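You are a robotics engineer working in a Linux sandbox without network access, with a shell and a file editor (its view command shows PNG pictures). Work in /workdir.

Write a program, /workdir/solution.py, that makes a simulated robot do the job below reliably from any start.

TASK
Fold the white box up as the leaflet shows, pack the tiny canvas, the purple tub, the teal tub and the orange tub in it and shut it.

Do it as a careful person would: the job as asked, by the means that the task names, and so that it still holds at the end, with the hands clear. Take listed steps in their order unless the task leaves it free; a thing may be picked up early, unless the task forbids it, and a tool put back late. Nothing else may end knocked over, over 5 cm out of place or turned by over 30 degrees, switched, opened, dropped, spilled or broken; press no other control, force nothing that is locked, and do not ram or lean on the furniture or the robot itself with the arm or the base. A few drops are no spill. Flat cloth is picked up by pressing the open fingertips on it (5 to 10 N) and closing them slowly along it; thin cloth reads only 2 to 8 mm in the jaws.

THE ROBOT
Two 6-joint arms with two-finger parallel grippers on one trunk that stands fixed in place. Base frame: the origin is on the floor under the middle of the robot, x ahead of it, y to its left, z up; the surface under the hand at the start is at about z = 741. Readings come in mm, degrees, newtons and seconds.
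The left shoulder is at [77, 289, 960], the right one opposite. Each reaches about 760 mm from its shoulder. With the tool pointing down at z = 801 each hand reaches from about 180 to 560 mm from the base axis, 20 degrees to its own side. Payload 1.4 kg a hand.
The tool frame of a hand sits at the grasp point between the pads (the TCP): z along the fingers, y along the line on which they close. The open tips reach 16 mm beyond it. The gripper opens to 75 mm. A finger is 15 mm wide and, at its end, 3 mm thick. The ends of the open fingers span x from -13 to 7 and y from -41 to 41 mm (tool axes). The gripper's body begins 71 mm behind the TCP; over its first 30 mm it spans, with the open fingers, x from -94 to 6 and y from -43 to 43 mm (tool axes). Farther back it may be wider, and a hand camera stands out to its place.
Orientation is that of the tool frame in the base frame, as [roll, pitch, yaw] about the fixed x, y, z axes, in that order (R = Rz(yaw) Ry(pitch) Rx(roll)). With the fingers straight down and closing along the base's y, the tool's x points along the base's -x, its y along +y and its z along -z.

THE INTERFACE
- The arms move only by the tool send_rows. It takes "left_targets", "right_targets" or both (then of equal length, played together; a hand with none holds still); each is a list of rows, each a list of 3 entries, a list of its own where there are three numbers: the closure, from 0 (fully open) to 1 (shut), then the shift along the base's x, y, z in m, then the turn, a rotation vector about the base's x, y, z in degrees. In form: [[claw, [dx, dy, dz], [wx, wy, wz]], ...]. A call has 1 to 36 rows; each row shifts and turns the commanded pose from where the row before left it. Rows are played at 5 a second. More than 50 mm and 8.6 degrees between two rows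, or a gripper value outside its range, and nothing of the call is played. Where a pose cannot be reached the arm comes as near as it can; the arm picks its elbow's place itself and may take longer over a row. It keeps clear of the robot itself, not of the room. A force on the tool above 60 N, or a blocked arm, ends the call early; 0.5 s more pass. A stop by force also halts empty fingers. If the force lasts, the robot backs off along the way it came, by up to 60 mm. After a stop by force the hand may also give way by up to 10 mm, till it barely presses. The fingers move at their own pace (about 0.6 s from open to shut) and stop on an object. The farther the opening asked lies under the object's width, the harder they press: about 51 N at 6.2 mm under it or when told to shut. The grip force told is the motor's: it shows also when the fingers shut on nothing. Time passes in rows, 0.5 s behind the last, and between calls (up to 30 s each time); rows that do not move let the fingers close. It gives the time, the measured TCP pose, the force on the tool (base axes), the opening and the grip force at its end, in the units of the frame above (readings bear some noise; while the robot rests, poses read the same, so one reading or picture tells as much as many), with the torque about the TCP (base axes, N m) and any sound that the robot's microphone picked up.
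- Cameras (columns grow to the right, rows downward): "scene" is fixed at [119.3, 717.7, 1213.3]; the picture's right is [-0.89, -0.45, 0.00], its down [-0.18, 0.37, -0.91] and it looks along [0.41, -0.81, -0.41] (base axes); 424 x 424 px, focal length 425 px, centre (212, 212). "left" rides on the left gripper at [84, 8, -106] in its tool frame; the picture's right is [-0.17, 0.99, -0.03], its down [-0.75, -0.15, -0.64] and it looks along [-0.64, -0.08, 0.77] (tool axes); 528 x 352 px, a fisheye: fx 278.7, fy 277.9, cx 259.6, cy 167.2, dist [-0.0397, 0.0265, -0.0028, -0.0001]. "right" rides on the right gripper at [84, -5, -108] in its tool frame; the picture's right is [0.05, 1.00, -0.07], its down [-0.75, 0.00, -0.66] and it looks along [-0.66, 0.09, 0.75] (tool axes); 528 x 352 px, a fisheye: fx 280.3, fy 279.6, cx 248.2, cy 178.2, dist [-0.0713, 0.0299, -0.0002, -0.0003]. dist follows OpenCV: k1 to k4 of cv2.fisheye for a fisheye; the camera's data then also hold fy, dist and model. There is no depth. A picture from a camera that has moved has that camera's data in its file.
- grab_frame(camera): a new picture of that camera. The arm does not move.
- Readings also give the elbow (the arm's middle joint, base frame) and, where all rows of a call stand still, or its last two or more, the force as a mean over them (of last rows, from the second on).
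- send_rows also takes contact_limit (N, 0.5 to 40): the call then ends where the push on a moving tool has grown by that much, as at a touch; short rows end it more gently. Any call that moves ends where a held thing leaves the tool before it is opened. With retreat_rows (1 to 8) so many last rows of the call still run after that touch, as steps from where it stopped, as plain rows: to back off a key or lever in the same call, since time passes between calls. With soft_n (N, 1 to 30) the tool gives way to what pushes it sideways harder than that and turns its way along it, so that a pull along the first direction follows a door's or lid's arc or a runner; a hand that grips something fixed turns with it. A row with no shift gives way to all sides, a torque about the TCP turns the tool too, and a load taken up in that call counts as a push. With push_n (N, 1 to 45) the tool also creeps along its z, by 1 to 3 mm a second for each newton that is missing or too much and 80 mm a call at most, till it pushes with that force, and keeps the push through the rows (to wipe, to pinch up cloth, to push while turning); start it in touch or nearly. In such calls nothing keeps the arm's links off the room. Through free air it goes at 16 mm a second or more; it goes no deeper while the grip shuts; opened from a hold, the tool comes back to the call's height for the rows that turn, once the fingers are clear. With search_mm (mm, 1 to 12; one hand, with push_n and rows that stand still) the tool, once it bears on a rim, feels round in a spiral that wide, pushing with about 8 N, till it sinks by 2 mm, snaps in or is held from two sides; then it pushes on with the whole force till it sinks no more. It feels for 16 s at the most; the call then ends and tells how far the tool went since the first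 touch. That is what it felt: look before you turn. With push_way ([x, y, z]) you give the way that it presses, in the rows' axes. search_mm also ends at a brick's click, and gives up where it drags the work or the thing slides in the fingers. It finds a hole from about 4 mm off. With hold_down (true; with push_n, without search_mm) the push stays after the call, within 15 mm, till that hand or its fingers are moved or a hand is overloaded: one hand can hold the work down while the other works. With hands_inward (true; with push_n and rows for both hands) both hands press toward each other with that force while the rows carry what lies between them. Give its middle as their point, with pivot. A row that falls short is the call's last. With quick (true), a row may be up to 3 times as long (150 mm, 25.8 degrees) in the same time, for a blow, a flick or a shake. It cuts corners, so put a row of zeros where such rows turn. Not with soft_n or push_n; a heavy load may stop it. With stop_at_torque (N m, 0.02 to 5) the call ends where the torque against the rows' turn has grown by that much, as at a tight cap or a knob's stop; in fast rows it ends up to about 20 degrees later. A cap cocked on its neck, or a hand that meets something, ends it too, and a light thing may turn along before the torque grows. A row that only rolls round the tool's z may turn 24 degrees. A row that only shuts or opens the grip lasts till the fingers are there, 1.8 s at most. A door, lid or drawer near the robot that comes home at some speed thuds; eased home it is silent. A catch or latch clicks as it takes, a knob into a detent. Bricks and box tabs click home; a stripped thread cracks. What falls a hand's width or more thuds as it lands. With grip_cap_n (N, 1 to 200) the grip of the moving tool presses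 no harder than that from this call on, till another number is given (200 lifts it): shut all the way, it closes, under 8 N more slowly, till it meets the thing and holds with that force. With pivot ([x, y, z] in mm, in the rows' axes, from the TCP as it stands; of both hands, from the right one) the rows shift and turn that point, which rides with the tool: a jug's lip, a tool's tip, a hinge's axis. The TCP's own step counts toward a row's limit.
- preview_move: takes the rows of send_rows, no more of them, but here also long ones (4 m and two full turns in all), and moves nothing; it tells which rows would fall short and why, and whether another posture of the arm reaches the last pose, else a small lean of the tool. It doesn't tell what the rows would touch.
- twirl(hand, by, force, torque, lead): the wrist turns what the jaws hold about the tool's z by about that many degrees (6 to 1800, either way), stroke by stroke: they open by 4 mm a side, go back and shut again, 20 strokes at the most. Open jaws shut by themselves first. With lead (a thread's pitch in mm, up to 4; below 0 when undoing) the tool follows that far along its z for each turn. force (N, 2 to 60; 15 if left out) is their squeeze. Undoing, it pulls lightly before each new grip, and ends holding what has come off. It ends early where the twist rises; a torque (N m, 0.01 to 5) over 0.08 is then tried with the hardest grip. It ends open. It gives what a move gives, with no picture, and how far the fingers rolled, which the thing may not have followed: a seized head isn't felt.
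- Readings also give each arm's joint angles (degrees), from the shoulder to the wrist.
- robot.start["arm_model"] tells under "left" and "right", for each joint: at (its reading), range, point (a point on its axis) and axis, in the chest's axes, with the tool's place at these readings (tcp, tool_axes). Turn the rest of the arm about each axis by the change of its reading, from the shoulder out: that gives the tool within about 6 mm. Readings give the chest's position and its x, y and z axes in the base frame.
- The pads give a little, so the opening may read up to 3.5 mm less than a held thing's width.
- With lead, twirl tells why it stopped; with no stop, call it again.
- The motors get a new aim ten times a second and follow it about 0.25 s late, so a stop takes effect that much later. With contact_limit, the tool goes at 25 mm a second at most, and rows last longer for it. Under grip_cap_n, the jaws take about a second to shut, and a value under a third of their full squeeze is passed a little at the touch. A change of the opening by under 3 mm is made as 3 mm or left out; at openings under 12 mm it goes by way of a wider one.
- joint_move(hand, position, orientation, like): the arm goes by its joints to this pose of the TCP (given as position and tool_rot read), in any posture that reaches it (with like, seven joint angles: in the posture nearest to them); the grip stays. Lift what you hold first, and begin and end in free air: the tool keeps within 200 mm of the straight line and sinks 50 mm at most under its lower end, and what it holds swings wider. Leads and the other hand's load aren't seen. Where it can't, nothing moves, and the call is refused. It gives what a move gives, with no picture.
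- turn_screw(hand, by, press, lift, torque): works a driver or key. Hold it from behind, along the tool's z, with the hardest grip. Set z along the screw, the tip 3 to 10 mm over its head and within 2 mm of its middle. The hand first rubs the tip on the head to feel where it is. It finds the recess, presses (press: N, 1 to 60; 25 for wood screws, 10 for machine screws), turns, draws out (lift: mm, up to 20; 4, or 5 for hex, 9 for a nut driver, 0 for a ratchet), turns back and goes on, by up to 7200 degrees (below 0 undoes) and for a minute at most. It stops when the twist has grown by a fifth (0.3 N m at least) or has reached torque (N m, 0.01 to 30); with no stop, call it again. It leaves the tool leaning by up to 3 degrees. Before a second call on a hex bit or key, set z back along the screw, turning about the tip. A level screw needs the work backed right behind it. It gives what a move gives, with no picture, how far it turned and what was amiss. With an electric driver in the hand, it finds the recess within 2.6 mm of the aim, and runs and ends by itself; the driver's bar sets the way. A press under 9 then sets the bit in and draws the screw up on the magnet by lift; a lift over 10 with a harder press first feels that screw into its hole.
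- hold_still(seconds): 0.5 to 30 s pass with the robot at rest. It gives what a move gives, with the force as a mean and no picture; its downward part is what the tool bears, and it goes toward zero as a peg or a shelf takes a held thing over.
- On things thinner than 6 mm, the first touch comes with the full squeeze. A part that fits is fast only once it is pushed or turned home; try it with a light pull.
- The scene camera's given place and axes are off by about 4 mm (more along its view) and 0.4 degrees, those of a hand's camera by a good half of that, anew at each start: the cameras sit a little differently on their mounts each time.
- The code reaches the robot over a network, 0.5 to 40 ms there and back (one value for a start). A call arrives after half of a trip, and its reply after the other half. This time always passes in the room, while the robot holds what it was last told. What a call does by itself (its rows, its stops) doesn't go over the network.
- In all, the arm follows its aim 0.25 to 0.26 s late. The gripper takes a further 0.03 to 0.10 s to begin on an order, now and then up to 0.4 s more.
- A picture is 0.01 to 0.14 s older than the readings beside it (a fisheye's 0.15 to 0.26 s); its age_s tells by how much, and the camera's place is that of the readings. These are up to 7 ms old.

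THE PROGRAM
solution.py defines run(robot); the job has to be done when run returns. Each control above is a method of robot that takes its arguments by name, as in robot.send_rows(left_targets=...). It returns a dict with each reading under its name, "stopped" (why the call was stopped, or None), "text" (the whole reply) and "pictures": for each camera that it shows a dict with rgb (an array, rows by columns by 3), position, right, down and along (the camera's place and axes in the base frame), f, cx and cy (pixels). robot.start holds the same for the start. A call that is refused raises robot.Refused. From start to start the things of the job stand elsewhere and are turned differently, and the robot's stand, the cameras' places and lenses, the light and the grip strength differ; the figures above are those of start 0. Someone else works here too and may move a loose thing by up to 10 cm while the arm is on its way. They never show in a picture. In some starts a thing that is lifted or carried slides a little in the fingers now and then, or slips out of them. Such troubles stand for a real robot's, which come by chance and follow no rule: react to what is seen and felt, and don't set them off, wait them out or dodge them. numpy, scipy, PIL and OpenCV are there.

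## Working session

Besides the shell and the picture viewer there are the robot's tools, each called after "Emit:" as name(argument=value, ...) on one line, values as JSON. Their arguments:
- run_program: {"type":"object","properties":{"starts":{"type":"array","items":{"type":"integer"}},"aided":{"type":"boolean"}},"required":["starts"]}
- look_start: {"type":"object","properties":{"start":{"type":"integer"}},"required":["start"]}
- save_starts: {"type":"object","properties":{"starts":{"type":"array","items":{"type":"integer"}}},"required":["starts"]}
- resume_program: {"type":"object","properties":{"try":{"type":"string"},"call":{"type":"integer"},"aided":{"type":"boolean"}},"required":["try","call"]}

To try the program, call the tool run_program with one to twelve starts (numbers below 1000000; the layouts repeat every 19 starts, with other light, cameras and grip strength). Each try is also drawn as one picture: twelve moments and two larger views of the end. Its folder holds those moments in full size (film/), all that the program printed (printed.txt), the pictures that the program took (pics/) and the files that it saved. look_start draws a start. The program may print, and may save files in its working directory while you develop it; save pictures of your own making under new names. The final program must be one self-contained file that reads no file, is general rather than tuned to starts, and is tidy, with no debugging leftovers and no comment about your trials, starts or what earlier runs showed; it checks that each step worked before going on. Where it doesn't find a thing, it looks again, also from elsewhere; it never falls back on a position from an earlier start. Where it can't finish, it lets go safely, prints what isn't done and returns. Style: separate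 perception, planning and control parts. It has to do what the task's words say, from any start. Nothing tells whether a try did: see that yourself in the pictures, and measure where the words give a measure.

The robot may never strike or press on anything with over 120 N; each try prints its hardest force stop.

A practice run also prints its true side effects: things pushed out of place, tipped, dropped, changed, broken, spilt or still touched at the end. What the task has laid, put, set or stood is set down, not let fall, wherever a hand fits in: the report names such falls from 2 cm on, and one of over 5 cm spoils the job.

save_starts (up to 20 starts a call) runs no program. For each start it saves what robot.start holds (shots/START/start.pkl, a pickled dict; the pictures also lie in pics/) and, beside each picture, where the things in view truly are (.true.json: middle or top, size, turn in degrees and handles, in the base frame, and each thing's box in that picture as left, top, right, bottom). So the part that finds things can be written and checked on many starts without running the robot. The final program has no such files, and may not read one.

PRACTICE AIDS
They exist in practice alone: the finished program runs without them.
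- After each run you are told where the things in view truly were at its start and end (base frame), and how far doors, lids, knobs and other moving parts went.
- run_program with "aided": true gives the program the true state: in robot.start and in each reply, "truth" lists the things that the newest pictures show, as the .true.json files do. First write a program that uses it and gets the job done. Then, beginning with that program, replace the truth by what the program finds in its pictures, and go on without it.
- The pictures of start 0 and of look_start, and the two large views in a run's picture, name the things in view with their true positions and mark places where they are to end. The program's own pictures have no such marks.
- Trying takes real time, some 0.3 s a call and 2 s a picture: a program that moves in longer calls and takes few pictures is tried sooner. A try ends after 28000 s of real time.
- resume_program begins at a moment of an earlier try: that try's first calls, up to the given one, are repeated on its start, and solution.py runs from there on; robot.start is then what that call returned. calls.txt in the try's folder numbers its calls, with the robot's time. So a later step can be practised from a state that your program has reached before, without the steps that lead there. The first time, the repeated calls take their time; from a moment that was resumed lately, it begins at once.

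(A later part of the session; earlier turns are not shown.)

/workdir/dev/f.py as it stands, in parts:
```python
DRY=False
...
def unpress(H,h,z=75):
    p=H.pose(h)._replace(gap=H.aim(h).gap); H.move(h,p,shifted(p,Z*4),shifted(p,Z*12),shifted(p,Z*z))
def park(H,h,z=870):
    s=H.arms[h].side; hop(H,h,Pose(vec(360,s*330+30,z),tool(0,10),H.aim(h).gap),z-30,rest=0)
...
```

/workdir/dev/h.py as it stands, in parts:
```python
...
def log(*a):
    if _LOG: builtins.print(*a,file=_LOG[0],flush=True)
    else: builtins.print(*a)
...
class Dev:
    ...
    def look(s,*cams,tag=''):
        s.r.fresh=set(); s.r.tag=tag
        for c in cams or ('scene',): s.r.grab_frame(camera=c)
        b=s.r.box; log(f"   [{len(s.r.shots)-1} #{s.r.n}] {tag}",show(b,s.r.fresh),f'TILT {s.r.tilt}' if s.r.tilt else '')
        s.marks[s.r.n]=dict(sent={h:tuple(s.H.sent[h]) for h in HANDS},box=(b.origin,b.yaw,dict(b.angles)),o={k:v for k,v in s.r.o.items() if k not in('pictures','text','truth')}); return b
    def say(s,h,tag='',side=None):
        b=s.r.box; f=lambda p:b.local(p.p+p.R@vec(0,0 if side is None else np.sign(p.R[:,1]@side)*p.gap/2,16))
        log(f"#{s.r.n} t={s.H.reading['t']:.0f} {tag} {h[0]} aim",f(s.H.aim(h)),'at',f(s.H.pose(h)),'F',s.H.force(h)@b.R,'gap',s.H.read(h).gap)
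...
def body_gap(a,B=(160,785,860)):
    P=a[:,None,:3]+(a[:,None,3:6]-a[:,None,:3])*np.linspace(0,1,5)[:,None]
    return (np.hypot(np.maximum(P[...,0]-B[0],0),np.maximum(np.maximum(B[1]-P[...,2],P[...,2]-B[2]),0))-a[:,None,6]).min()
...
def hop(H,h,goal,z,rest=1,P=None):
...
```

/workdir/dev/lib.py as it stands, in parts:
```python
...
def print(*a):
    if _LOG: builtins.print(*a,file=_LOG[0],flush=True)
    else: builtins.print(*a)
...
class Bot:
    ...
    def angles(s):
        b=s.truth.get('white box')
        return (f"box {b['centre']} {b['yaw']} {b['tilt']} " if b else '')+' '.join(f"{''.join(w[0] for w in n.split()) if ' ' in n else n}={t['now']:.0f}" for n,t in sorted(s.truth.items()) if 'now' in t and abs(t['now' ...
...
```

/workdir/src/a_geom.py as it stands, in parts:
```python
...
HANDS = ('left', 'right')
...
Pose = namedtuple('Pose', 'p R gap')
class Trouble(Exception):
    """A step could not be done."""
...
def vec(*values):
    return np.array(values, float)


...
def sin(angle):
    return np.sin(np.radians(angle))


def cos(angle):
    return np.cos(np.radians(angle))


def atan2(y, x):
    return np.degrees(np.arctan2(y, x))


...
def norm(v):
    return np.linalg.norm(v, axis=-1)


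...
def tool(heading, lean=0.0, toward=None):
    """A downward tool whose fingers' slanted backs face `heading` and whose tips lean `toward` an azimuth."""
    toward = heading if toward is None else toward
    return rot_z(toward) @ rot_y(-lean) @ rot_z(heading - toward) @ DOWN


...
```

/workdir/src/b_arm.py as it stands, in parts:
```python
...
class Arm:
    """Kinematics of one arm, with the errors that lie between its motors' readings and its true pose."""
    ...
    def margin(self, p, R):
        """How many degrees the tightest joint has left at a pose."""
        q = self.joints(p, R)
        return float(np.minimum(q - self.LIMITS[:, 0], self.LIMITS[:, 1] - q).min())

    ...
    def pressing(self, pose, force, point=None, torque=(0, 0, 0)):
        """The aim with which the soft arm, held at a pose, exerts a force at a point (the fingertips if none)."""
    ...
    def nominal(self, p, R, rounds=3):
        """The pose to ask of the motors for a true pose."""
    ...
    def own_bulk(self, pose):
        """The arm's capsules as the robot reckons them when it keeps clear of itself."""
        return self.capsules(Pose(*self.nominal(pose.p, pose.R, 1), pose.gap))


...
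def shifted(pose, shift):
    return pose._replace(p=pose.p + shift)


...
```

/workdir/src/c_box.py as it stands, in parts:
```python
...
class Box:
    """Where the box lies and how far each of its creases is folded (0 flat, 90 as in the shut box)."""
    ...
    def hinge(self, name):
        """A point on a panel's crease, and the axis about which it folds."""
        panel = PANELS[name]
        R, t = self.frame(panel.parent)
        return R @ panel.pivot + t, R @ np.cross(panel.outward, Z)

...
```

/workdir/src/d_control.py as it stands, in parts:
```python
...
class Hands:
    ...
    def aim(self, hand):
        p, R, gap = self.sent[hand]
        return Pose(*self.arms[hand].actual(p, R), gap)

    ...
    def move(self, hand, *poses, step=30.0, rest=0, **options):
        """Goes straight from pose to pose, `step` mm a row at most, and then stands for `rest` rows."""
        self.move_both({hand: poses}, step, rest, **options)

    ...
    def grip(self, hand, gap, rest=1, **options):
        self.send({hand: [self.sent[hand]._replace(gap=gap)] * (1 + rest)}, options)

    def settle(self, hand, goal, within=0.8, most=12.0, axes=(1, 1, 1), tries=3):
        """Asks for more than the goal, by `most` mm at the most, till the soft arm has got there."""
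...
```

```bash
cd /workdir/dev; cat h.py f.py x1.py mx lg
```

```text
# ---- dev harness
import pickle, builtins, glob, traceback, time
np.set_printoptions(precision=1,suppress=True,linewidth=220)
_LOG=[]
def log(*a):
    if _LOG: builtins.print(*a,file=_LOG[0],flush=True)
    else: builtins.print(*a)
TRUE={'far side':'left side','near side':'right side','far front ear':'left front ear','near front ear':'right front ear','far back ear':'left back ear','near back ear':'right back ear','front':'front wall','top':'wall top','inner':'inner wall','back':'back wall','lid':'lid','flap':'lid flap','far wing':'left lid wing','near wing':'right lid wing'}
def short(n): return ''.join(w[0] for w in n.split()) if ' ' in n else n
def show(b,names=None): return f"{b.origin} {b.yaw:.1f} "+' '.join(f"{short(n)}={a:.0f}" for n,a in b.angles.items() if abs(a)>0.7 and (names is None or n in names))
class Spy:
    """wraps the robot: counts calls, stores pictures and truth"""
    def __init__(s,r):
        s.r=r; s.start=r.start; s.Refused=r.Refused; s.n=0; s.shots=[]; s.angles={}; s.box=None; s.items={}; s.o=r.start; s.fresh=set(); s.tilt=0; s.tag=''; s.z=None; s.extra=lambda:None; s.note(r.start)
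    def note(s,o):
        T={t['name'].replace('white box ',''):t for t in o.get('truth') or []}
        for k,v in TRUE.items():
            if v in T: s.angles[k]=T[v]['now']; s.fresh.add(k)
        for k,t in T.items():
            if 'tub' in k or 'canvas' in k: s.items[k]=t
        if 'white box' in T:
            t=T['white box']; s.tilt=t['tilt']
            if s.z is None or t['foot_top_z'][0]<s.z: s.z=t['foot_top_z'][0]
            b=Box((0,0,0),0,s.angles); A=[vec(0,0,0)];B=[t['centre']]
            for k,v in TRUE.items():
                if v in T and 'wing' not in k and 'ear' not in k: A.append(b.hinge(k)[0]);B.append(T[v]['pivot'])
            A,B=np.array(A)[:,:2],np.array(B)[:,:2]; a,c=A-A.mean(0),B-B.mean(0); y0=wrap(t['yaw']+180)
            y=atan2(np.sum(a[:,0]*c[:,1]-a[:,1]*c[:,0]),np.sum(a*c)) if len(A)>2 else y0; y=np.clip(y,y0-.5,y0+.5)
            c=np.clip(B.mean(0)-rot_z(y)[:2,:2]@A.mean(0),B[0]-.5,B[0]+.5); s.box=Box((*c,s.z),y,s.angles)
        elif s.box: s.box=s.box.folded(s.angles)
        s.T=T
    def send_rows(s,**k):
        s.n+=1; s.o=o=s.r.send_rows(**k)
        extra=[l for l in o['text'].split('\n') if not l.startswith(('left_','right_','chest','t:')) and 'joints allow' not in l]
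        if extra: log(f'#{s.n}',extra)
        return o
    def hold_still(s,**k): s.n+=1; s.o=s.r.hold_still(**k); return s.o
    def preview_move(s,**k): s.n+=1; return s.r.preview_move(**k)
    def grab_frame(s,camera):
        s.n+=1; o=s.r.grab_frame(camera=camera); s.note(o); p=o['pictures'][camera]
        if p: s.shots.append(dict(cam=camera,pic=p,tag=s.tag,n=s.n,o={k:v for k,v in s.o.items() if k not in('pictures','text','truth')},T=s.T,box=s.box and (s.box.origin,s.box.yaw,dict(s.angles)),items=dict(s.items),extra=s.extra()))
        return o
class Dev:
    def __init__(s,robot,start=None,resume=None):
        s.r=Spy(robot); s.H=Hands(s.r); s.marks={}; s.r.extra=lambda:{h:s.H.arms[h].errors.copy() for h in HANDS}
        if start is not None:
            C=pickle.load(open('/workdir/dev/CAL.pkl','rb'))
            for h in HANDS: s.H.arms[h].errors=C[start,h]['x']
        if resume:
            m=pickle.load(open(glob.glob(f'/workdir/runs/{resume[0]:03d}_start{start}')[0]+'/marks.pkl','rb'))[resume[1]]
            s.H.sent={h:Pose(*m['sent'][h]) for h in HANDS}; s.r.n=resume[1]; s.r.angles=dict(m['box'][2]); s.r.box=Box(*m['box']); s.r.z=m['box'][0][2]
    def look(s,*cams,tag=''):
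        s.r.fresh=set(); s.r.tag=tag
        for c in cams or ('scene',): s.r.grab_frame(camera=c)
        b=s.r.box; log(f"   [{len(s.r.shots)-1} #{s.r.n}] {tag}",show(b,s.r.fresh),f'TILT {s.r.tilt}' if s.r.tilt else '')
        s.marks[s.r.n]=dict(sent={h:tuple(s.H.sent[h]) for h in HANDS},box=(b.origin,b.yaw,dict(b.angles)),o={k:v for k,v in s.r.o.items() if k not in('pictures','text','truth')}); return b
    def say(s,h,tag='',side=None):
        b=s.r.box; f=lambda p:b.local(p.p+p.R@vec(0,0 if side is None else np.sign(p.R[:,1]@side)*p.gap/2,16))
        log(f"#{s.r.n} t={s.H.reading['t']:.0f} {tag} {h[0]} aim",f(s.H.aim(h)),'at',f(s.H.pose(h)),'F',s.H.force(h)@b.R,'gap',s.H.read(h).gap)
    def save(s): pickle.dump(s.r.shots,open('shots.pkl','wb')); pickle.dump(s.marks,open('marks.pkl','wb'))
def arm_gap(a,b): return (segment_distance(a[:,None,:3],a[:,None,3:6],b[None,:,:3],b[None,:,3:6])-a[:,None,6]-b[None,:,6]).min()
def body_gap(a,B=(160,785,860)):
    P=a[:,None,:3]+(a[:,None,3:6]-a[:,None,:3])*np.linspace(0,1,5)[:,None]
    return (np.hypot(np.maximum(P[...,0]-B[0],0),np.maximum(np.maximum(B[1]-P[...,2],P[...,2]-B[2]),0))-a[:,None,6]).min()
def point_gap(a,P):
    if not len(P): return 99
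    u=a[:,3:6]-a[:,:3]; w=P[:,None]-a[:,:3]; t=np.clip((w*u).sum(-1)/(u*u).sum(-1),0,1); return (norm(w-t[...,None]*u)-a[:,6]).min()
def jway(H,h,goal,start=None):
    arm=H.arms[h]; a=start or H.aim(h); q0,q1=arm.joints(a.p,a.R),arm.joints(goal.p,goal.R); n=int(max(norm(goal.p-a.p)/35,abs(q1-q0).max()/7,norm(turn_of(goal.R@a.R.T))/7))+1
    return [Pose(*arm.chain(q0+(q1-q0)*k/n)[:2],goal.gap) for k in range(1,n+1)]
def hop(H,h,goal,z,rest=1,P=None):
    a=H.aim(h); arm=H.arms[h]; O=np.vstack([H.arms[OTHER[h]].own_bulk(p) for p in (H.aim(OTHER[h]),H.pose(OTHER[h]))]); rng=np.random.default_rng(0); box=H.robot.box
    P=box.points(); P=P[P[:,2]>box.origin[2]+8][::2]
    def clear(p,full=True):
        C=arm.capsules(p); N=arm.own_bulk(p); c=min(arm_gap(N,O)-5,body_gap(N)-3,(arm.margin(*arm.nominal(p.p,p.R))-1)*10)
        return min(c,point_gap(C,P)-5,(np.minimum(C[:,2],C[:,5])-C[:,6]).min()-box.origin[2]-15) if full else c
    best=None
    for k in range(80):
        z0,z1=(z,z) if k==0 else z+rng.uniform(-15,30+2*k,2)
        up=shifted(a,Z*max(0,z0-a.p[2])); ov=shifted(goal,Z*max(0,z1-goal.p[2])); via=[]
        if k>3 and k%4:
            via=[shifted(p,rng.normal(size=3)*vec(50,60,20)+vec(-15,110*arm.side,15)) for p in [[up],[ov],[up,ov]][k%4-1]]
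            if min(arm.margin(p.p,p.R) for p in via)<4: continue
        elif k>3:
            q=(arm.joints(up.p,up.R)+arm.joints(ov.p,ov.R))/2+rng.normal(size=6)*vec(15,12,12,15,15,30)+vec(-15,-10,0,0,0,0); q=np.clip(q,arm.LIMITS[:,0]+6,arm.LIMITS[:,1]-6); via=[Pose(*arm.chain(q)[:2],goal.gap)]
        way=[up]
        for v in via+[ov]: way+=jway(H,h,v,way[-1])
        c=min(clear(p,False) for p in between(a,up,25)+between(goal,ov,25))
        for p in way:
            if best and c<best[0]: break
            c=min(c,clear(p))
        if best is None or c>best[0]: best=(c,way)
        if c>0: break
    if best[0]<0: log('plan hop',h,'clearance',round(best[0]))
    H.move(h,*best[1],goal,step=45,rest=rest)
def run(robot):
    _LOG.append(open('log.txt','w'))
    st=START if START is not None else {313:0}.get(int(robot.start['left_position'][0]))
    d=Dev(robot,st,RESUME)
    try: main(d,d.H)
    except Exception as e: log('ERR',traceback.format_exc()[-600:] if not isinstance(e,Trouble) else (e,[f.lineno for f in traceback.extract_tb(e.__traceback__)]))
    finally: d.save()
DRY=False
L,Rr='left','right'
WORK=(370,65)
def best_hold(H,h,box,way,pts,gaps=(75,),ob=None,F=10,floor=True):
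    arm=H.arms[h]; O=np.vstack([H.arms[OTHER[h]].own_bulk(p) for p in way[::max(1,len(way)//8)]+way[-1:]]); best=None
    P=box.points() if ob is None else ob; P=P[P[:,2]>box.origin[2]+8]; cand=[]
    for (x,y,cost),hd,gap in product(pts,range(-180,180,15),gaps):
        for ln,tw in ([(l,hd) for l in (-30,-15,0,15,30,40)] if gap else [(0,0)]+list(product((15,28),range(0,360,45)))):
            po=tips_at(box.at(x,y,CARD),box.tool(hd,ln,tw),gap); lever=norm((po.R@vec(44,0,182))[:2])
            tips=box.local(po.p+np.array([(0,k*gap/2,16) for k in (-1,1)])@po.R.T)
            cand.append((cost+lever*0.04+floor*max(0,(abs(tips[:,:2])-[74,68]).max()),po,x,y,hd,ln,tw,gap))
    for cost,po,*info in sorted(cand,key=lambda c:c[0]):
        if best and 15-cost<best[0]: break
        if min(arm.margin(po.p,po.R),arm.margin(po.p+Z*70,po.R))<5: continue
        C=arm.capsules(po); sc=min(arm_gap(arm.own_bulk(po),O)-3,15)-cost
        if best and sc<best[0]: continue
        low=(np.minimum(C[6:,2],C[6:,5])-C[6:,6]).min()-box.origin[2]
        sc=min(sc+cost,body_gap(C),low,point_gap(C,P)+8,arm_gap(arm.own_bulk(arm.pressing(po,-Z*F)),O)-3)-cost
        if best is None or sc>best[0]: best=(sc,po,cost,*info)
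    log('plan hold',h,round(best[0]),'cost',round(best[2]),best[3:]); return best[1]
def press(d,H,h,po,F=10):
    hop(H,h,shifted(po,Z*6),po.p[2]+75); H.settle(h,shifted(po,Z*6),within=1.5); po=shifted(H.aim(h),-Z*6); H.move(h,po,H.arms[h].pressing(po,-Z*F),step=5,rest=2); d.say(h,'press'); d.pressed=po
def unpress(H,h,z=75):
    p=H.pose(h)._replace(gap=H.aim(h).gap); H.move(h,p,shifted(p,Z*4),shifted(p,Z*12),shifted(p,Z*z))
def park(H,h,z=870):
    s=H.arms[h].side; hop(H,h,Pose(vec(360,s*330+30,z),tool(0,10),H.aim(h).gap),z-30,rest=0)
def drag(d,H,h=L):
    for k in range(3):
        b=d.look(tag='drag'); goal=b.moved((*WORK,b.origin[2]),0)
        if norm(goal.origin-b.origin)<5 and abs(b.yaw)<1.5: break
        if k==0: press(d,H,h,tips_at(b.at(0,0,CARD),b.tool(H.arms[h].azimuth(b.origin),10),75),5)
        a=H.aim(h); H.move(h,shifted(turned(a,b.origin,-Z*b.yaw),goal.origin-b.origin),step=10,rest=2); d.say(h,'dragged')
        if DRY: d.r.box=goal
    unpress(H,h)
def side(d,H,s,h,hd,y,lean=7,tops=(125,),F=5):
    b=d.look(tag='side'); name=('far' if s>0 else 'near')+' side'; arm=H.arms[h]
    def P(r,a,gap,fr=0,ft=0,dz=0,fz=0):
        R=b.tool(hd,lean+(s<0)*min(a,120)*0.2,180 if s>0 else 0); out=b.R@X*s; c=b.at(s*(86+r*cos(a)),y,r*sin(a)+0.4+dz); po=pad_at(c,R,gap,out)
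        return arm.pressing(po,-(out*cos(a)+Z*sin(a))*fr+(Z*cos(a)-out*sin(a))*ft-Z*fz,c)
    out=b.R@X*s
    way=[P(56,0,60),P(56,0,60,dz=50),P(52,45,60,F,2.5)]+[P(36,a,30,0,3) for a in (90,115,145)]
    ob=np.vstack([b.folded({name:a}).points() for a in (90,145)])
    hold=best_hold(H,OTHER[h],b,way,[(s*x,yy,max(0,-x)*.03+abs(yy-y)*.04) for x in (-55,-35,-15,5) for yy in (-35,-15,0,15,35)],ob=ob)
    park(H,h); press(d,H,OTHER[h],hold,10); hov=P(56,0,60,dz=6); hop(H,h,hov,hov.p[2]+50)
    b=d.look(h,tag='hover'); H.move(h,P(56,0,60,dz=6))
    a0=0
    for k in range(4):
        H.move(h,P(57,0,60,dz=6),rest=1); H.move(h,P(56,0,60,fz=2),step=4,rest=1); dz=-52*sin(a0); H.move(h,P(52,a0,60,F,dz=dz-1.5,fz=3),step=6,rest=1); d.say(h,'pushed',out); H.move(h,P(52,a0,60,F,dz=dz),step=1.5)
        H.move(h,*[P(52,a,60,F,2.5*min(1,a/30),dz) for a in np.linspace(a0,30 if a0<2 else 55,4)],step=5); d.look(h,tag='lifted')
        H.move(h,P(56,30 if a0<2 else 45,60),P(62,20,60)); b=d.look(h,tag='free')
        a0=b.angles[name] if not DRY else 20
        if a0>12: break
    else: raise Trouble('no lift')
    dep=min(14,52*sin(a0)-3)
    H.move(h,P(58,a0,30,dz=-dep-6*sin(a0)),*[P(52,a,30,3*cos(a),2.5*min(1,(a-a0)/20),-dep) for a in np.linspace(a0,85,7)],step=8); d.say(h,'85',out); d.look(h,tag='85')
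    for top in tops:
        H.move(h,*[P(36,a,30,0,3) for a in np.linspace(90,top,4)],step=8,rest=1); H.settle(h,P(36,top,30),most=25); d.say(h,'top',out); d.look(h,tag=f'top {top}')
        H.move(h,*[P(36,a,30) for a in np.linspace(top,80,4)],P(40,45,75),rest=1); d.look(h,tag='rest')
    H.move(h,P(40,45,75,dz=45)); park(H,h); unpress(H,OTHER[h])

def ear(d,H,s,e,h,R,top=145,r=38,z=24):
    b=d.r.box; name=('far' if s>0 else 'near')+(' front ear' if e>0 else ' back ear'); arm=H.arms[h]
    def P(a,f=0,off=5,r=r):
        u=vec(-s*sin(a),e*cos(a),0); n=vec(-s*cos(a),-e*sin(a),0); c=b.at(*(vec(s*90,e*77,z)+u*r-n*off))
        return arm.pressing(tips_at(c,R,0),b.R@n*f)
    return [P(-12)]+[P(a,0.3+a/120) for a in np.linspace(0,top,9)],P(top),[P(a) for a in np.linspace(top,65,5)],name
def ears(d,H,e,h,specs):
    b=d.look(tag='ears'); E=[ear(d,H,s,e,h,b.tool(*t)) for s,t in specs]
    way=[p for x in E for p in x[0][::3]+[shifted(x[0][0],Z*40)]]
    hold=best_hold(H,OTHER[h],b,way,[(x,-e*y,0) for x in (-20,0,20) for y in (30,50,105,160)],floor=False)
    park(H,h); press(d,H,OTHER[h],hold,10)
    for s,t in specs:
        b=d.look(OTHER[h],tag='ear'); fw,top,bk,name=ear(d,H,s,e,h,b.tool(*t))
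        hop(H,h,fw[0],fw[0].p[2]+45); H.move(h,*fw[1:],step=12,rest=1); d.say(h,name); d.look(h,tag='top'); H.settle(h,top,within=2,most=15); d.look(h,tag='top')
        H.move(h,*bk,shifted(bk[-1],Z*45),rest=1); d.look(h,tag='rest')
    park(H,h); d.look(OTHER[h],'scene'); unpress(H,OTHER[h])
START=11; RESUME=(21,67)
def main(d,H):
    side(d,H,-1,Rr,90,-45,tops=(145,160),F=6)
    ears(d,H,-1,Rr,[(1,(30,12)),(-1,(45,5))])
    ears(d,H,1,L,[(1,(-20,10)),(-1,(-35,5))])
    d.look('scene',L,Rr)
#!/bin/bash
cd /workdir/dev; cat ../src/[a-d]_*.py h.py "$@" > ../solution.py; python3 dry2.py
#!/usr/bin/env python3
import sys,re
sys.path.insert(0,'/workdir/dev')
from sheet import rundir
s=open(rundir(sys.argv[1] if len(sys.argv)>1 else 'last')+'/log.txt').read()
s=re.sub(r'\n {3,}',' |',s); s=re.sub(r' +',' ',s).replace('[ ','[').replace(' ]',']').replace('. ',' ').replace('.]',']').replace('.0,','').replace('.0]',']')
print(s)
```

Emit:
resume_program(try="021_start11", call=67, aided=true)

```text
start 11: the program ran to its end; ended at 232 s after 113 calls; force stops 0; side effects: none; picture: runs/022_start11/film.png
truly, at the start (base frame, mm): white box middle [379.0, 136.0, 748.0], turned -178.0 degrees; tiny canvas middle [520.0, -329.0, 756.0], turned -7.0 degrees; white box inside top [380.0, 135.0, 749.0], turned -178.0 degrees; purple tub middle [561.0, 151.0, 763.0], turned 79.0 degrees; teal tub middle [564.0, -135.0, 763.0], turned 59.0 degrees; orange tub middle [572.0, 44.0, 763.0], turned -57.0 degrees; white box right side middle [267.0, 133.0, 748.0], turned to -0.0 degrees (shut 90.0, open 0.0); white box right back ear middle [271.0, 28.0, 748.0], turned to 0.0 degrees (shut 90.0, open 0.0); white box back wall middle [382.0, 30.0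, 748.0], turned to -0.0 degrees (shut 90.0, open 0.0); white box right front ear middle [265.0, 239.0, 748.0], turned to -0.0 degrees (shut 90.0, open 0.0); white box front wall middle [376.0, 242.0, 748.0], turned to -0.0 degrees (shut 90.0, open 0.0); white box right lid wing middle [283.0, -78.0, 748.0], turned to 0.0 degrees (shut 90.0, open 0.0); white box lid flap middle [388.0, -170.0, 748.0], turned to 0.0 degrees (shut 90.0, open 0.0); white box wall top middle [376.0, 270.0, 748.0], turned to -0.0 degrees (shut 90.0, open 0.0); white box lid middle [385.0, -72.0, 748.0], turned to 0.0 degrees (shut 90.0, open 0.0); white box left side middle [492.0, 139.0, 748.0], turned to -0.0 degrees (shut 90.0, open 0.0)
truly, at the end (base frame, mm): white box middle [355.0, 76.0, 748.0], turned 174.0 degrees; tiny canvas middle [520.0, -329.0, 756.0], turned -7.0 degrees; white box inside top [355.0, 74.0, 749.0], turned 174.0 degrees; purple tub middle [561.0, 151.0, 763.0], turned 79.0 degrees; teal tub middle [564.0, -135.0, 763.0], turned 59.0 degrees; orange tub middle [572.0, 44.0, 763.0], turned -57.0 degrees; white box lid middle [334.0, -131.0, 748.0], turned to 0.0 degrees (shut 90.0, open 0.0); white box back wall middle [344.0, -30.0, 748.0], turned to -0.0 degrees (shut 90.0, open 0.0); white box right lid wing middle [232.0, -125.0, 748.0], turned to 0.1 degrees (shut 90.0, open 0.0); white box right back ear middle [234.0, -18.0, 753.0], turned to 0.0 degrees (shut 90.0, open 0.0); white box left back ear middle [442.0, -39.0, 771.0], turned to -0.0 degrees (shut 90.0, open 0.0); white box left lid wing middle [436.0, -145.0, 748.0], turned to 0.1 degrees (shut 90.0, open 0.0); white box lid flap middle [325.0, -229.0, 748.0], turned to 0.0 degrees (shut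 90.0, open 0.0); white box inner wall middle [371.0, 237.0, 750.0], turned to -0.0 degrees (shut 90.0, open 0.0); white box wall top middle [368.0, 209.0, 749.0], turned to 1.3 degrees (shut 90.0, open 0.0); white box right side middle [244.0, 87.0, 753.0], turned to 10.3 degrees (shut 90.0, open 0.0)
truly, parts that move: white box right side turns from 90 (shut) to 0 (open) degrees: -0 at the start, -0 to 45.7 on the way, 10.3 at the end; white box right back ear turns from 90 (shut) to 0 (open) degrees: 0 at the start, 0 to 0 on the way, 0 at the end; white box back wall turns from 90 (shut) to 0 (open) degrees: -0 at the start, -0 to -0 on the way, -0 at the end; white box right front ear turns from 90 (shut) to 0 (open) degrees: -0 at the start, -0 to 0.3 on the way, 0.3 at the end; white box front wall turns from 90 (shut) to 0 (open) degrees: -0 at the start, -0.1 to 0.8 on the way, 0.8 at the end; white box right lid wing turns from 90 (shut) to 0 (open) degrees: 0 at the start, 0 to 0.1 on the way, 0.1 at the end; white box lid flap turns from 90 (shut) to 0 (open) degrees: 0 at the start, 0 to 0 on the way, 0 at the end; white box wall top turns from 90 (shut) to 0 (open) degrees: -0 at the start, -0 to 1.4 on the way, 1.3 at the end
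```

```bash
cd /workdir/dev; ./lg; python3 sheet.py last "[1,2,3,4,5,6,7,8,9]" 0.8
```

```text
 [0 #68] side [374 69.7 747] 0.0 fs=81 ffe=-1 fbe=-1 
plan hold left 6 cost 4 (35, 35, 75, 15, 75, 75)
#71 t=99 press l aim [27 39.3 -6.4] at [33.9 35.6 2.3] F [-0.2 0.2 19.1] gap 74.8 |[1 #73] hover [374 69.7 747] 0.0 fs=81 ffe=-1 fbe=-1 
#77 t=109 pushed r aim [-118.9 -43.8 -1.1] at [-142.4 -47 0.7] F [-7 1.7 8.9] gap 60.5 |[2 #80] lifted [374.3 69.6 747] 0.2 fs=81 ffe=-1 fbe=-1 |[3 #82] free [374.3 69.6 747] 0.2 fs=81 ffe=-1 fbe=-1 
#85 t=117 pushed r aim [-118.9 -43.8 -1.1] at [-137.3 -47.6 0.8] F [-4.7 2.8 6.3] gap 60.3 |[4 #88] lifted [374.3 69.6 747] 0.3 fs=81 ffe=-1 fbe=-1 ns=1 |[5 #90] free [374.3 69.6 747] 0.3 fs=81 ffe=-1 fbe=-1 ns=1 
#93 t=125 pushed r aim [-119 -43.9 -1.1] at [-140.5 -46.6 0.6] F [-7 -0.2 6.3] gap 60.5 |[6 #96] lifted [374.6 69.5 747] 0.6 fs=81 ffe=-1 fbe=-1 ns=27 |[7 #98] free [374.6 69.5 747] 0.6 fs=81 ffe=-1 fbe=-1 ns=7 
#101 t=133 pushed r aim [-119.3 -44.1 -1.5] at [-140.7 -45.7 0.4] F [-4.4 3.5 8.6] gap 60.3 |[8 #104] lifted [375 69.3 747] 0.6 fs=81 ffe=-1 fbe=-1 ns=46 |[9 #106] free [375 69.3 747] 0.6 fs=81 ffe=-1 fbe=-1 ns=19 
#107 t=142 85 r aim [-83.6 -44.7 41.4] at [-84.1 -44.9 40] F [-0.9 -1.3 -0.2] gap 30.0 |[10 #108] 85 [375 69.3 747] 0.6 fs=81 ffe=-1 fbe=-1 ns=10 
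#112 t=147 top r aim [-58.7 -45.9 21.6] at [-57 -46.4 21.2] F [-0.3 1.4 0.1] gap 30.0 |[11 #113] top 145 [374.9 69.3 747] 0.7 fs=81 ffe=-1 fbe=-1 ns=10 |[12 #115] rest [374.9 69.3 747] 0.7 fs=81 ffe=-1 fbe=-1 ns=10 
#119 t=154 top r aim [-53.2 -45.2 12.4] at [-52.9 -45.5 12.3] F [0.9 0.4 0.5] gap 30.0 |[13 #120] top 160 [374.9 69.5 747] 0.7 fs=81 ffe=-1 fbe=-1 ns=10 |[14 #122] rest [374.9 69.5 747] 0.7 fs=81 ffe=-1 fbe=-1 ns=10 |[15 #126] ears [374.8 69.5 747] 0.7 fs=81 ffe=-1 fbe=-1 ns=10 
plan hold left 15 cost 0 (-20, 160, 15, 15, 15, 75)
#129 t=171 press l aim [-31.1 162.8 -3] at [-20.7 158.9 2.2] F [-0.8 2.7 19.6] gap 74.5 |[16 #130] ear [374.7 69.5 747] 0.6 fs=81 ffe=-1 ns=10 
#132 t=179 far back ear r aim [68.8 -45.4 27.1] at [86.3 -118.4 41.4] F [4.9 -17.4 11] gap 0.0 |[17 #133] top [356.3 72.5 747] -6.2 top=1 fs=49 ffe=-1 fbe=6 |[18 #137] top [355.3 76 747] -5.9 top=1 fs=49 ffe=-1 fbe=6 |[19 #139] rest [355.2 76 747] -5.9 top=1 fs=74 ffe=-1 |[20 #140] ear [355.2 76 747] -5.9 top=1 fs=74 ffe=-1 
#142 t=191 near back ear r aim [-68.1 -45.8 24.8] at [-66.4 -45.9 24.9] F [-1 -1 0.9] gap 0.0 |[21 #143] top [355.3 76.1 747] -6.0 top=1 fs=74 ns=10 |[22 #145] top [355.3 76.1 747] -6.0 top=1 fs=74 ns=10 |[23 #147] rest [355.3 76.1 747] -5.9 top=1 ns=10 |[25 #150] [355.5 76 747] -5.8 top=1 fs=74 ns=10 |[26 #152] ears [355.2 75.6 747] -5.7 top=1 fs=74 ns=10 
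plan hold right 15 cost 0 (-20, -160, 15, 15, 15, 75)
#156 t=207 press r aim [-29.6 -169.2 -6.9] at [-21.3 -161.8 2.2] F [-2.3 -0.2 27.6] gap 74.8 |[27 #157] ear [355.1 75.5 747] -5.7 top=1 ns=10 
#159 t=214 far front ear l aim [69.4 45.4 26.7] at [70.7 45.9 28.6] F [-1.3 0.2 1.1] gap 0.0 |[28 #160] top [355.1 75.8 747] -5.7 front=1 top=1 fs=61 ffe=-2 |[29 #163] top [355.1 75.7 747] -5.7 front=1 top=1 fs=61 ffe=-2 |[30 #165] rest [355.1 75.7 747] -5.7 front=1 top=1 fs=61 ffe=-2 |[31 #166] ear [355.1 75.7 747] -5.7 front=1 top=1 fs=61 ffe=-2 
#168 t=225 near front ear l aim [-68.5 46.7 24.3] at [-67.3 47.3 23.8] F [0.5 -1 -0.8] gap 0.0 |[32 #169] top [355.1 75.7 747] -5.7 front=1 top=1 ns=10 |[33 #171] top [355.1 75.7 747] -5.7 front=1 top=1 ns=10 |[34 #173] rest [355.1 75.7 747] -5.7 front=1 top=1 ns=10 |[36 #176] [355.1 75.7 747] -5.7 top=1 ns=10 |[39 #180] [355.1 75.5 747] -5.7 top=1 ns=10 
```

View /workdir/v/s.png

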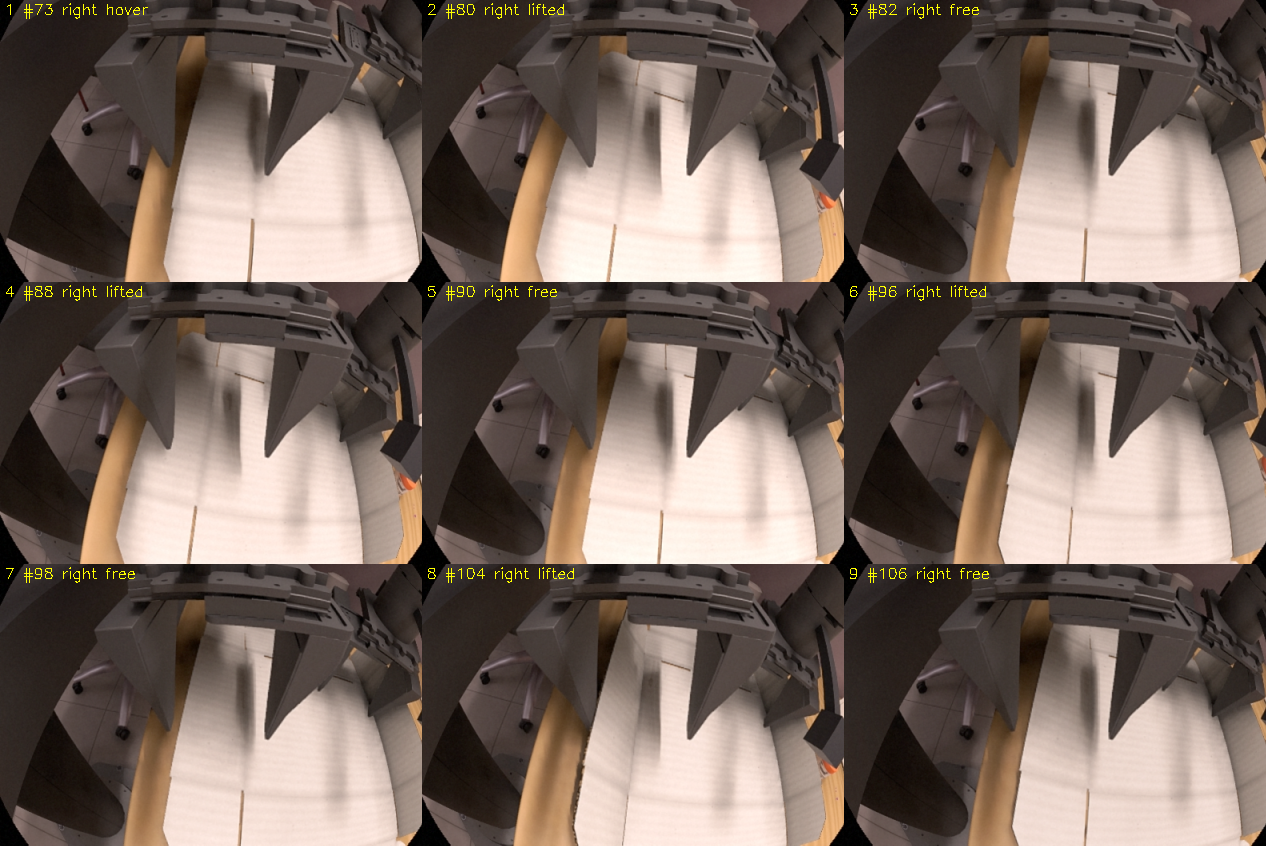

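```bash
cd /workdir/dev; cat o.py dry2.py; cat > k1.py <<'EOF'
from o import *
b=Box((370,65,742),0)
arms={h:Arm(h,(0,0,960)) for h in HANDS}
def astride(b,name,along,d,lean,gap,flip):
    o,ax=b.hinge(name); u=np.cross(Z,ax); az=atan2(u[1],u[0])
    R=tool(az+90*flip,lean,az); ey=u*cos(lean)+Z*sin(lean)
    A=o+ax*along-u*(d+3)+Z*0.8
    return Pose(A+ey*(3+gap/2)-R[:,2]*16,R,gap)
for name,als in (('far side',(-45,0,45)),('near side',(-45,0,45)),('far wing',(16,)),('near wing',(-16,)),('flap',(-40,0,40)),('top',(-48,0,48))):
  for h in HANDS:
    for flip in (1,-1):
      for al in als:
        m=[]
        for l in (0,20,30,40,50,60):
            p=astride(b,name,al,20,l,70 if l<30 else 50,flip); m.append(min(arms[h].margin(*arms[h].nominal(p.p,p.R)),body_gap(arms[h].own_bulk(p))))
        p=astride(b,name,al,20,0,70,flip); up=arms[h].margin(*arms[h].nominal(p.p+Z*70,p.R))
        if m[0]>0: print(name,h,flip,al,np.round(m).astype(int),round(up))
EOF
python3 k1.py
```

```text
import glob
for _f in sorted(glob.glob('/workdir/src/[a-d]_*.py'))+['/workdir/dev/h.py','/workdir/dev/f.py']: exec(compile(open(_f).read(),_f,'exec'))
class _R: start=pickle.load(open('/workdir/shots/11/start.pkl','rb'))
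H=Hands(_R)
import sys,os,pickle,json,glob,numpy as np
g={}; exec(compile(open('/workdir/solution.py').read(),'/workdir/solution.py','exec'),g); globals().update({k:v for k,v in g.items() if not k.startswith('__')})
class Fake:
    class Refused(Exception): pass
    def __init__(s,o,sent=None):
        s.start=o; s.o=dict(o); s.n=0; s.H=Hands(s); s.S={h:Pose(*(sent or s.H.sent)[h]) for h in HANDS}
    def send_rows(s,left_targets=None,right_targets=None,**k):
        s.n+=1; T=dict(left=left_targets,right=right_targets); w=bd=99
        for i in range(len(left_targets or right_targets)):
            for h in HANDS:
                if T[h]: c,d,r=T[h][i]; s.S[h]=Pose(s.S[h].p+vec(*d)*1000,rot(r)@s.S[h].R,75*(1-c))
            C=[s.H.arms[h].capsules(s.S[h]) for h in HANDS]; w=min(w,arm_gap(*C)); bd=min(bd,*map(body_gap,C))
        if w<3 or bd<6: print('call',s.n,'arm gap %.0f'%w,'body %.0f'%bd,s.S['left'].p,s.S['right'].p)
        for h in HANDS: s.o[h+'_position']=list(s.S[h].p); s.o[h+'_tool_rot']=list(Rotation.from_matrix(s.S[h].R).as_euler('xyz',degrees=True)); s.o[h+'_finger_gap']=s.S[h].gap
        s.o['text']='t:'; s.o['stopped']=None; return dict(s.o)
    def grab_frame(s,camera): s.n+=1; return dict(pictures={camera:None})
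    def hold_still(s,seconds): s.n+=1; return dict(s.o)
sent=None; a=START or 0
if RESUME:
    m=pickle.load(open(glob.glob(f'/workdir/runs/{RESUME[0]:03d}_start{a}')[0]+'/marks.pkl','rb'))[RESUME[1]]; o=m['o']; sent=m['sent']
else:
    o=pickle.load(open(f'/workdir/shots/{a}/start.pkl','rb')); o['truth']=json.load(open(f'/workdir/shots/{a}/pics/000_scene.true.json'))['things']
os.makedirs('/tmp/dry',exist_ok=True); os.chdir('/tmp/dry'); g['DRY']=True; f=Fake(o,sent); f.n=RESUME[1] if RESUME else 0; run(f); t=open('log.txt').read(); print('calls',f.n,t[t.find('ERR'):] if 'ERR' in t else '',*[l for l in t.split('\n') if l.startswith('plan')],sep='\n')
far side left 1 -45 [ 8  6  5  6  7 10] 8
far side left 1 0 [ 3  0 -1  0  1  5] 3
far side left -1 -45 [36 61 62 53 46 39] 24
far side left -1 0 [30 61 67 61 54 46] 18
far side left -1 45 [16 55 67 59 51 43] -1
near side left 1 -45 [ 41  29  14  -2 -28 -35] 39
near side left 1 0 [ 41  33  19   5 -12 -37] 43
near side left 1 45 [ 41  37  23   9  -6 -23] 46
near side right -1 -45 [ 41  23   7 -19 -26 -34] 34
near side right -1 0 [ 39  15 -10 -17 -25 -33] 27
near side right -1 45 [ 29  -8  -9 -16 -23 -32] 17
far wing right 1 16 [41 55 53 44 37 28] 29
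far wing right -1 16 [15 13 12 13 14 11] 15
near wing right 1 -16 [  3  10  13  15   2 -10] 4
near wing right -1 -16 [ 43  39  25  12  -2 -17] 48
flap right 1 -40 [ 49  39  30  20   7 -10] 37
flap right 1 0 [55 44 35 25 13 -2] 41
flap right 1 40 [53 48 39 29 18  4] 45
top left -1 -48 [53 46 37 26 14  0] 45
top left -1 0 [54 41 32 21  8 -7] 41
top left -1 48 [ 47  35  25  14  -1 -27] 35
```

```bash
cd /workdir/dev; cat > g.py <<'EOF'
WIDTH={'far side':52,'near side':52,'far wing':45.3,'near wing':45.3,'flap':45.2,'top':54.3}
SPEC={'far side':(L,-1,-20),'near side':(L,1,20),'far wing':(Rr,1,16),'near wing':(Rr,-1,-16),'flap':(Rr,1,0),'top':(L,-1,0)}
class Astride:
    def __init__(s,H,b,name,d):
        s.h,s.flip,along=SPEC[name]; s.arm=H.arms[s.h]; o,ax=b.hinge(name); s.u=np.cross(Z,ax); s.az=atan2(s.u[1],s.u[0]); s.w=WIDTH[name]; s.d=d
        s.A=o+ax*along-s.u*(d+3)+Z*0.8
    def pose(s,lean,gap,F=0,at=0):
        R=tool(s.az+90*s.flip,lean,s.az); ey=s.u*cos(lean)+Z*sin(lean); po=Pose(s.A+ey*(3+gap/2)-R[:,2]*16,R,gap)
        return s.arm.pressing(po,-Z*F,s.A+ey*at) if F else po
    def point(s,a,r):
        E=vec(s.d+3+r*cos(a)+.8*sin(a),r*sin(a)-.8*cos(a)-.8); return norm(E),atan2(E[1],E[0])
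    def edge(s,a,depth):
        rho,pol=s.point(a,s.w); return pol-np.degrees(np.arcsin(min(1,depth/rho))),np.sqrt(max(rho**2-depth**2,0))-3
def phase_a(d,H,name,top=40,F=8,cap=7,strokes=3):
    b=d.look(tag=name); S=Astride(H,b,name,71-WIDTH[name]); h=S.h; u=S.u
    hov=shifted(S.pose(-1.2,75),Z*6); hop(H,h,hov,hov.p[2]+65); H.settle(h,hov,within=1.2); d.say(h,'hover',u); off=(H.aim(h).p-hov.p)*[1,1,0]
    mv=lambda *ps,**k:H.move(h,*[shifted(p,off) for p in ps],**k)
    mv(S.pose(-1.2,75),S.pose(-1.2,75,F,35),step=5,rest=2); d.say(h,'down',u); d.say(h,'down',-u)
    mv(S.pose(-1.2,71,F,35)._replace(gap=62),rest=4,grip_cap_n=cap); d.say(h,'closed',u); d.look(h,tag='closed')
    a0=0; dep=0
    for k in range(strokes):
        way=[]
        for a in np.arange(a0,150,5.):
            l,g=S.edge(a,dep)
            if l>top or a>90+l: break
            way.append(S.pose(l,min(75,g),F)._replace(gap=min(62 if k==0 else 75,g-3))); last=(a,l,g)
        log('plan',np.round(last))
        if k: mv(S.pose(S.edge(a0,dep)[0],75,F),rest=1); d.say(h,'low',u); mv(way[0],rest=1)
        mv(*way,rest=1); d.say(h,'top',-u); d.look(h,tag='top')
        mv(S.pose(last[1],(last[2]+75)/2,F),S.pose(last[1]-4,75,F),rest=2); b=d.look(h,tag='open')
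        a0=b.angles[name] if not DRY else .62*(last[0]-13)
        if name=='top': a0+=b.angles['inner']
        if a0<8: raise Trouble('no lift')
        rho,pol=S.point(a0,S.w); dep=rho*sin(pol-2)
    unpress(H,h)
EOF
cat > x1.py <<'EOF'
START=11; RESUME=(17,11)
def main(d,H):
    park(H,Rr)
    for n in ('near side','far side','flap','near wing','far wing'):
        if n=='flap': park(H,L)
        try: phase_a(d,H,n)
        except Trouble as e: log(e); H.grip(SPEC[n][0],75); unpress(H,SPEC[n][0])
    d.look('scene',L,Rr)
EOF
./mx f.py g.py x1.py
```

```text
calls
126

plan [55. 38. 64.]
plan [81. 40. 53.]
plan [102.  39.  38.]
plan [55. 38. 64.]
plan [81. 40. 53.]
plan [102.  39.  38.]
plan [65. 39. 60.]
plan [97. 38. 43.]
plan [112.  25.  26.]
plan [65. 39. 60.]
plan [97. 38. 43.]
plan [112.  25.  25.]
plan [65. 39. 60.]
plan [97. 38. 43.]
plan [112.  25.  25.]
```

Emit:
resume_program(try="017_start11", call=11, aided=true)

```text
start 11: the program ran to its end; ended at 97 s after 68 calls; force stops 0; side effects: none; picture: runs/023_start11/film.png
truly, at the start (base frame, mm): white box middle [379.0, 136.0, 748.0], turned -178.0 degrees; tiny canvas middle [520.0, -329.0, 756.0], turned -7.0 degrees; white box inside top [380.0, 135.0, 749.0], turned -178.0 degrees; purple tub middle [561.0, 151.0, 763.0], turned 79.0 degrees; teal tub middle [564.0, -135.0, 763.0], turned 59.0 degrees; orange tub middle [572.0, 44.0, 763.0], turned -57.0 degrees; white box right side middle [267.0, 133.0, 748.0], turned to -0.0 degrees (shut 90.0, open 0.0); white box right back ear middle [271.0, 28.0, 748.0], turned to 0.0 degrees (shut 90.0, open 0.0); white box back wall middle [382.0, 30.0, 748.0], turned to -0.0 degrees (shut 90.0, open 0.0);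 white box right front ear middle [265.0, 239.0, 748.0], turned to -0.0 degrees (shut 90.0, open 0.0); white box front wall middle [376.0, 242.0, 748.0], turned to -0.0 degrees (shut 90.0, open 0.0); white box right lid wing middle [283.0, -78.0, 748.0], turned to 0.0 degrees (shut 90.0, open 0.0); white box lid flap middle [388.0, -170.0, 748.0], turned to 0.0 degrees (shut 90.0, open 0.0); white box wall top middle [376.0, 270.0, 748.0], turned to -0.0 degrees (shut 90.0, open 0.0); white box lid middle [385.0, -72.0, 748.0], turned to 0.0 degrees (shut 90.0, open 0.0); white box left side middle [492.0, 139.0, 748.0], turned to -0.0 degrees (shut 90.0, open 0.0)
truly, at the end (base frame, mm): white box middle [368.0, 65.0, 748.0], turned -179.0 degrees; tiny canvas middle [520.0, -329.0, 756.0], turned -7.0 degrees; white box inside top [368.0, 63.0, 749.0], turned -179.0 degrees; purple tub middle [561.0, 151.0, 763.0], turned 79.0 degrees; teal tub middle [564.0, -135.0, 763.0], turned 59.0 degrees; orange tub middle [572.0, 44.0, 763.0], turned -57.0 degrees; white box left lid wing middle [474.0, -145.0, 750.0], turned to 4.8 degrees (shut 90.0, open 0.0); white box lid middle [371.0, -143.0, 748.0], turned to 0.0 degrees (shut 90.0, open 0.0); white box lid flap middle [373.0, -241.0, 750.0], turned to 5.4 degrees (shut 90.0, open 0.0); white box left back ear middle [481.0, -39.0, 748.0], turned to 0.0 degrees (shut 90.0, open 0.0); white box back wall middle [369.0, -41.0, 748.0], turned to -0.0 degrees (shut 90.0, open 0.0); white box inner wall middle [365.0, 227.0, 748.0], turned to -0.0 degrees (shut 90.0, open 0.0); white box wall top middle [366.0, 199.0, 748.0], turned to -0.0 degrees (shut 90.0, open 0.0); white box right lid wing middle [268.0, -148.0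, 750.0], turned to 6.1 degrees (shut 90.0, open 0.0); white box front wall middle [366.0, 170.0, 748.0], turned to 0.0 degrees (shut 90.0, open 0.0); white box right back ear middle [258.0, -42.0, 751.0], turned to 0.0 degrees (shut 90.0, open 0.0)
truly, parts that move: white box right side turns from 90 (shut) to 0 (open) degrees: -0 at the start, -0 to 6.1 on the way, 6.1 at the end; white box right back ear turns from 90 (shut) to 0 (open) degrees: 0 at the start, 0 to 0 on the way, 0 at the end; white box back wall turns from 90 (shut) to 0 (open) degrees: -0 at the start, -0 to -0 on the way, -0 at the end; white box right front ear turns from 90 (shut) to 0 (open) degrees: -0 at the start, -0 to -0 on the way, 0 at the end; white box front wall turns from 90 (shut) to 0 (open) degrees: -0 at the start, -0 to -0 on the way, 0 at the end; white box right lid wing turns from 90 (shut) to 0 (open) degrees: 0 at the start, 0 to 6.1 on the way, 6.1 at the end; white box lid flap turns from 90 (shut) to 0 (open) degrees: 0 at the start, 0 to 5.4 on the way, 5.4 at the end; white box wall top turns from 90 (shut) to 0 (open) degrees: -0 at the start, -0 to -0 on the way, -0 at the end
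```

```bash
cd /workdir/dev; ./lg
```

```text
 [0 #13] near side [369.8 65.2 747] 0.4 
#15 t=18 hover l aim [-142.3 21.8 7.2] at [-141.4 20.1 5.5] F [1 -1.1 -0.9] gap 75.0
#16 t=19 down l aim [-147 23 -4.2] at [-142 21.3 -0.5] F [2.5 -3.4 15.9] gap 74.8
#16 t=19 down l aim [-72 23 -4.1] at [-67.2 21.5 1.4] F [2.5 -3.4 15.9] gap 74.8
#17 t=21 closed l aim [-138.3 22.9 -4.2] at [-138.9 21.7 -0.6] F [-2.5 -2.7 15.6] gap 70.1 |[1 #18] closed [368.8 65.5 747] 0.4 
plan [55 38 64]
#19 t=25 top l aim [-60 18.3 -6.5] at [-68.4 21.1 3.1] F [-0.9 -0.5 8] gap 60.8 |[2 #20] top [367.2 65.5 747] 0.5 ns=6 |[3 #22] open [367.2 65.6 747] 0.5 ns=6 
no lift |[4 #25] far side [366 66.6 747] 0.4 ns=6 
#29 t=34 hover l aim [142.1 20.5 8.6] at [141.9 20.8 5.9] F [-1.6 0.9 -0.1] gap 75.0
#30 t=36 down l aim [136.4 20.7 -11.6] at [141.3 21.4 -0.2] F [3.6 -3.1 15.9] gap 74.8
#30 t=36 down l aim [61.5 20.7 -8.3] at [66.5 21.2 1.5] F [3.6 -3.1 15.9] gap 74.8
#31 t=38 closed l aim [127.7 20.7 -11.3] at [136.6 21.2 0.1] F [3 -2.9 15.4] gap 70.1 |[5 #32] closed [366.2 67 747] 0.5 ns=6 
plan [55 38 64]
#33 t=41 top l aim [52.9 23.7 -10.4] at [67.9 21.9 2.6] F [-3.3 -3 14.3] gap 61.5 |[6 #34] top [365.7 66.7 747] 0.7 ns=6 |[7 #36] open [365.8 66.7 747] 0.7 ns=6 
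no lift |[8 #40] flap [367.1 66.6 747] 0.5 
#44 t=54 hover r aim [-0.5 -334.2 5.3] at [0.5 -333 5.4] F [-0.1 0 0.1] gap 75.0
#45 t=56 down r aim [-2 -336.1 -5] at [-1.8 -334 0.7] F [1.3 0.1 18.6] gap 75.0
#45 t=56 down r aim [-2 -261.1 -4.1] at [-1.9 -259 2.1] F [1.3 0.1 18.6] gap 75.0
#46 t=58 closed r aim [-2 -327.4 -4.9] at [-2.1 -330.1 1] F [1.3 -1.2 15.9] gap 70.4 |[9 #47] closed [367.2 64.6 747] 0.5 
plan [65 39 60]
#48 t=61 top r aim [1.1 -250.6 -6.1] at [-1.7 -260 4.3] F [-0.4 -2.1 6.3] gap 55.7 |[10 #49] top [367.4 65.5 747] 0.5 flap=5 |[11 #51] open [367.4 65.5 747] 0.5 flap=5 
no lift |[12 #54] near wing [367.4 65.1 747] 0.5 flap=5 
#56 t=71 hover r aim [-131.2 -223.1 5.4] at [-131.4 -224.7 5.7] F [-1 -0.2 0.3] gap 74.8
#57 t=73 down r aim [-136.5 -222.5 -3.2] at [-132.5 -225.2 1.2] F [2.2 2.3 19] gap 74.5
#57 t=73 down r aim [-61.5 -222.6 -3.3] at [-58 -225.2 2.5] F [2.2 2.3 19] gap 74.5
#58 t=74 closed r aim [-127.8 -222.5 -3.2] at [-129.8 -225.8 1.1] F [-4.3 2.5 19.2] gap 70.7 |[13 #59] closed [366.3 64.6 747] 0.3 flap=5 ns=6 
plan [65 39 60]
#60 t=78 top r aim [-47.3 -218.7 -6.5] at [-58.8 -224.5 4.1] F [-1.6 0.4 8] gap 58.2 |[14 #61] top [366.4 64.9 747] 0.6 flap=5 nw=6 |[15 #63] open [366.2 64.9 747] 0.6 flap=5 ns=6 nw=6 
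no lift |[16 #66] far wing [365.8 65.5 747] 0.5 flap=5 nw=6 
#67 t=85 hover r aim [132 -224 6] at [131.5 -223.3 6.7] F [-0.8 0.4 0.7] gap 75.0
#68 t=86 down r aim [126.1 -222.8 -10.2] at [129.4 -223.5 -0.3] F [2.5 2.1 16] gap 74.8
#68 t=86 down r aim [51.2 -222.8 -6.9] at [54.6 -223.7 1.7] F [2.5 2.1 16] gap 74.8
#69 t=89 closed r aim [117.4 -222.8 -9.9] at [127.3 -223.8 0.1] F [3.7 2.1 15] gap 71.3 |[17 #70] closed [366.2 64.9 747] 0.6 flap=5 fw=1 nw=6 
plan [65 39 60]
#71 t=92 top r aim [41.2 -225.6 -9.6] at [55.9 -223.4 3.5] F [-0.1 0.2 7.3] gap 55.3 |[18 #72] top [367.6 64.9 747] 0.7 flap=5 fw=5 nw=6 |[19 #74] open [367.5 64.6 747] 1.0 flap=5 fw=5 nw=6 
no lift |[22 #79] [367.8 64.6 747] 0.9 flap=5 fw=5 nw=6 
```

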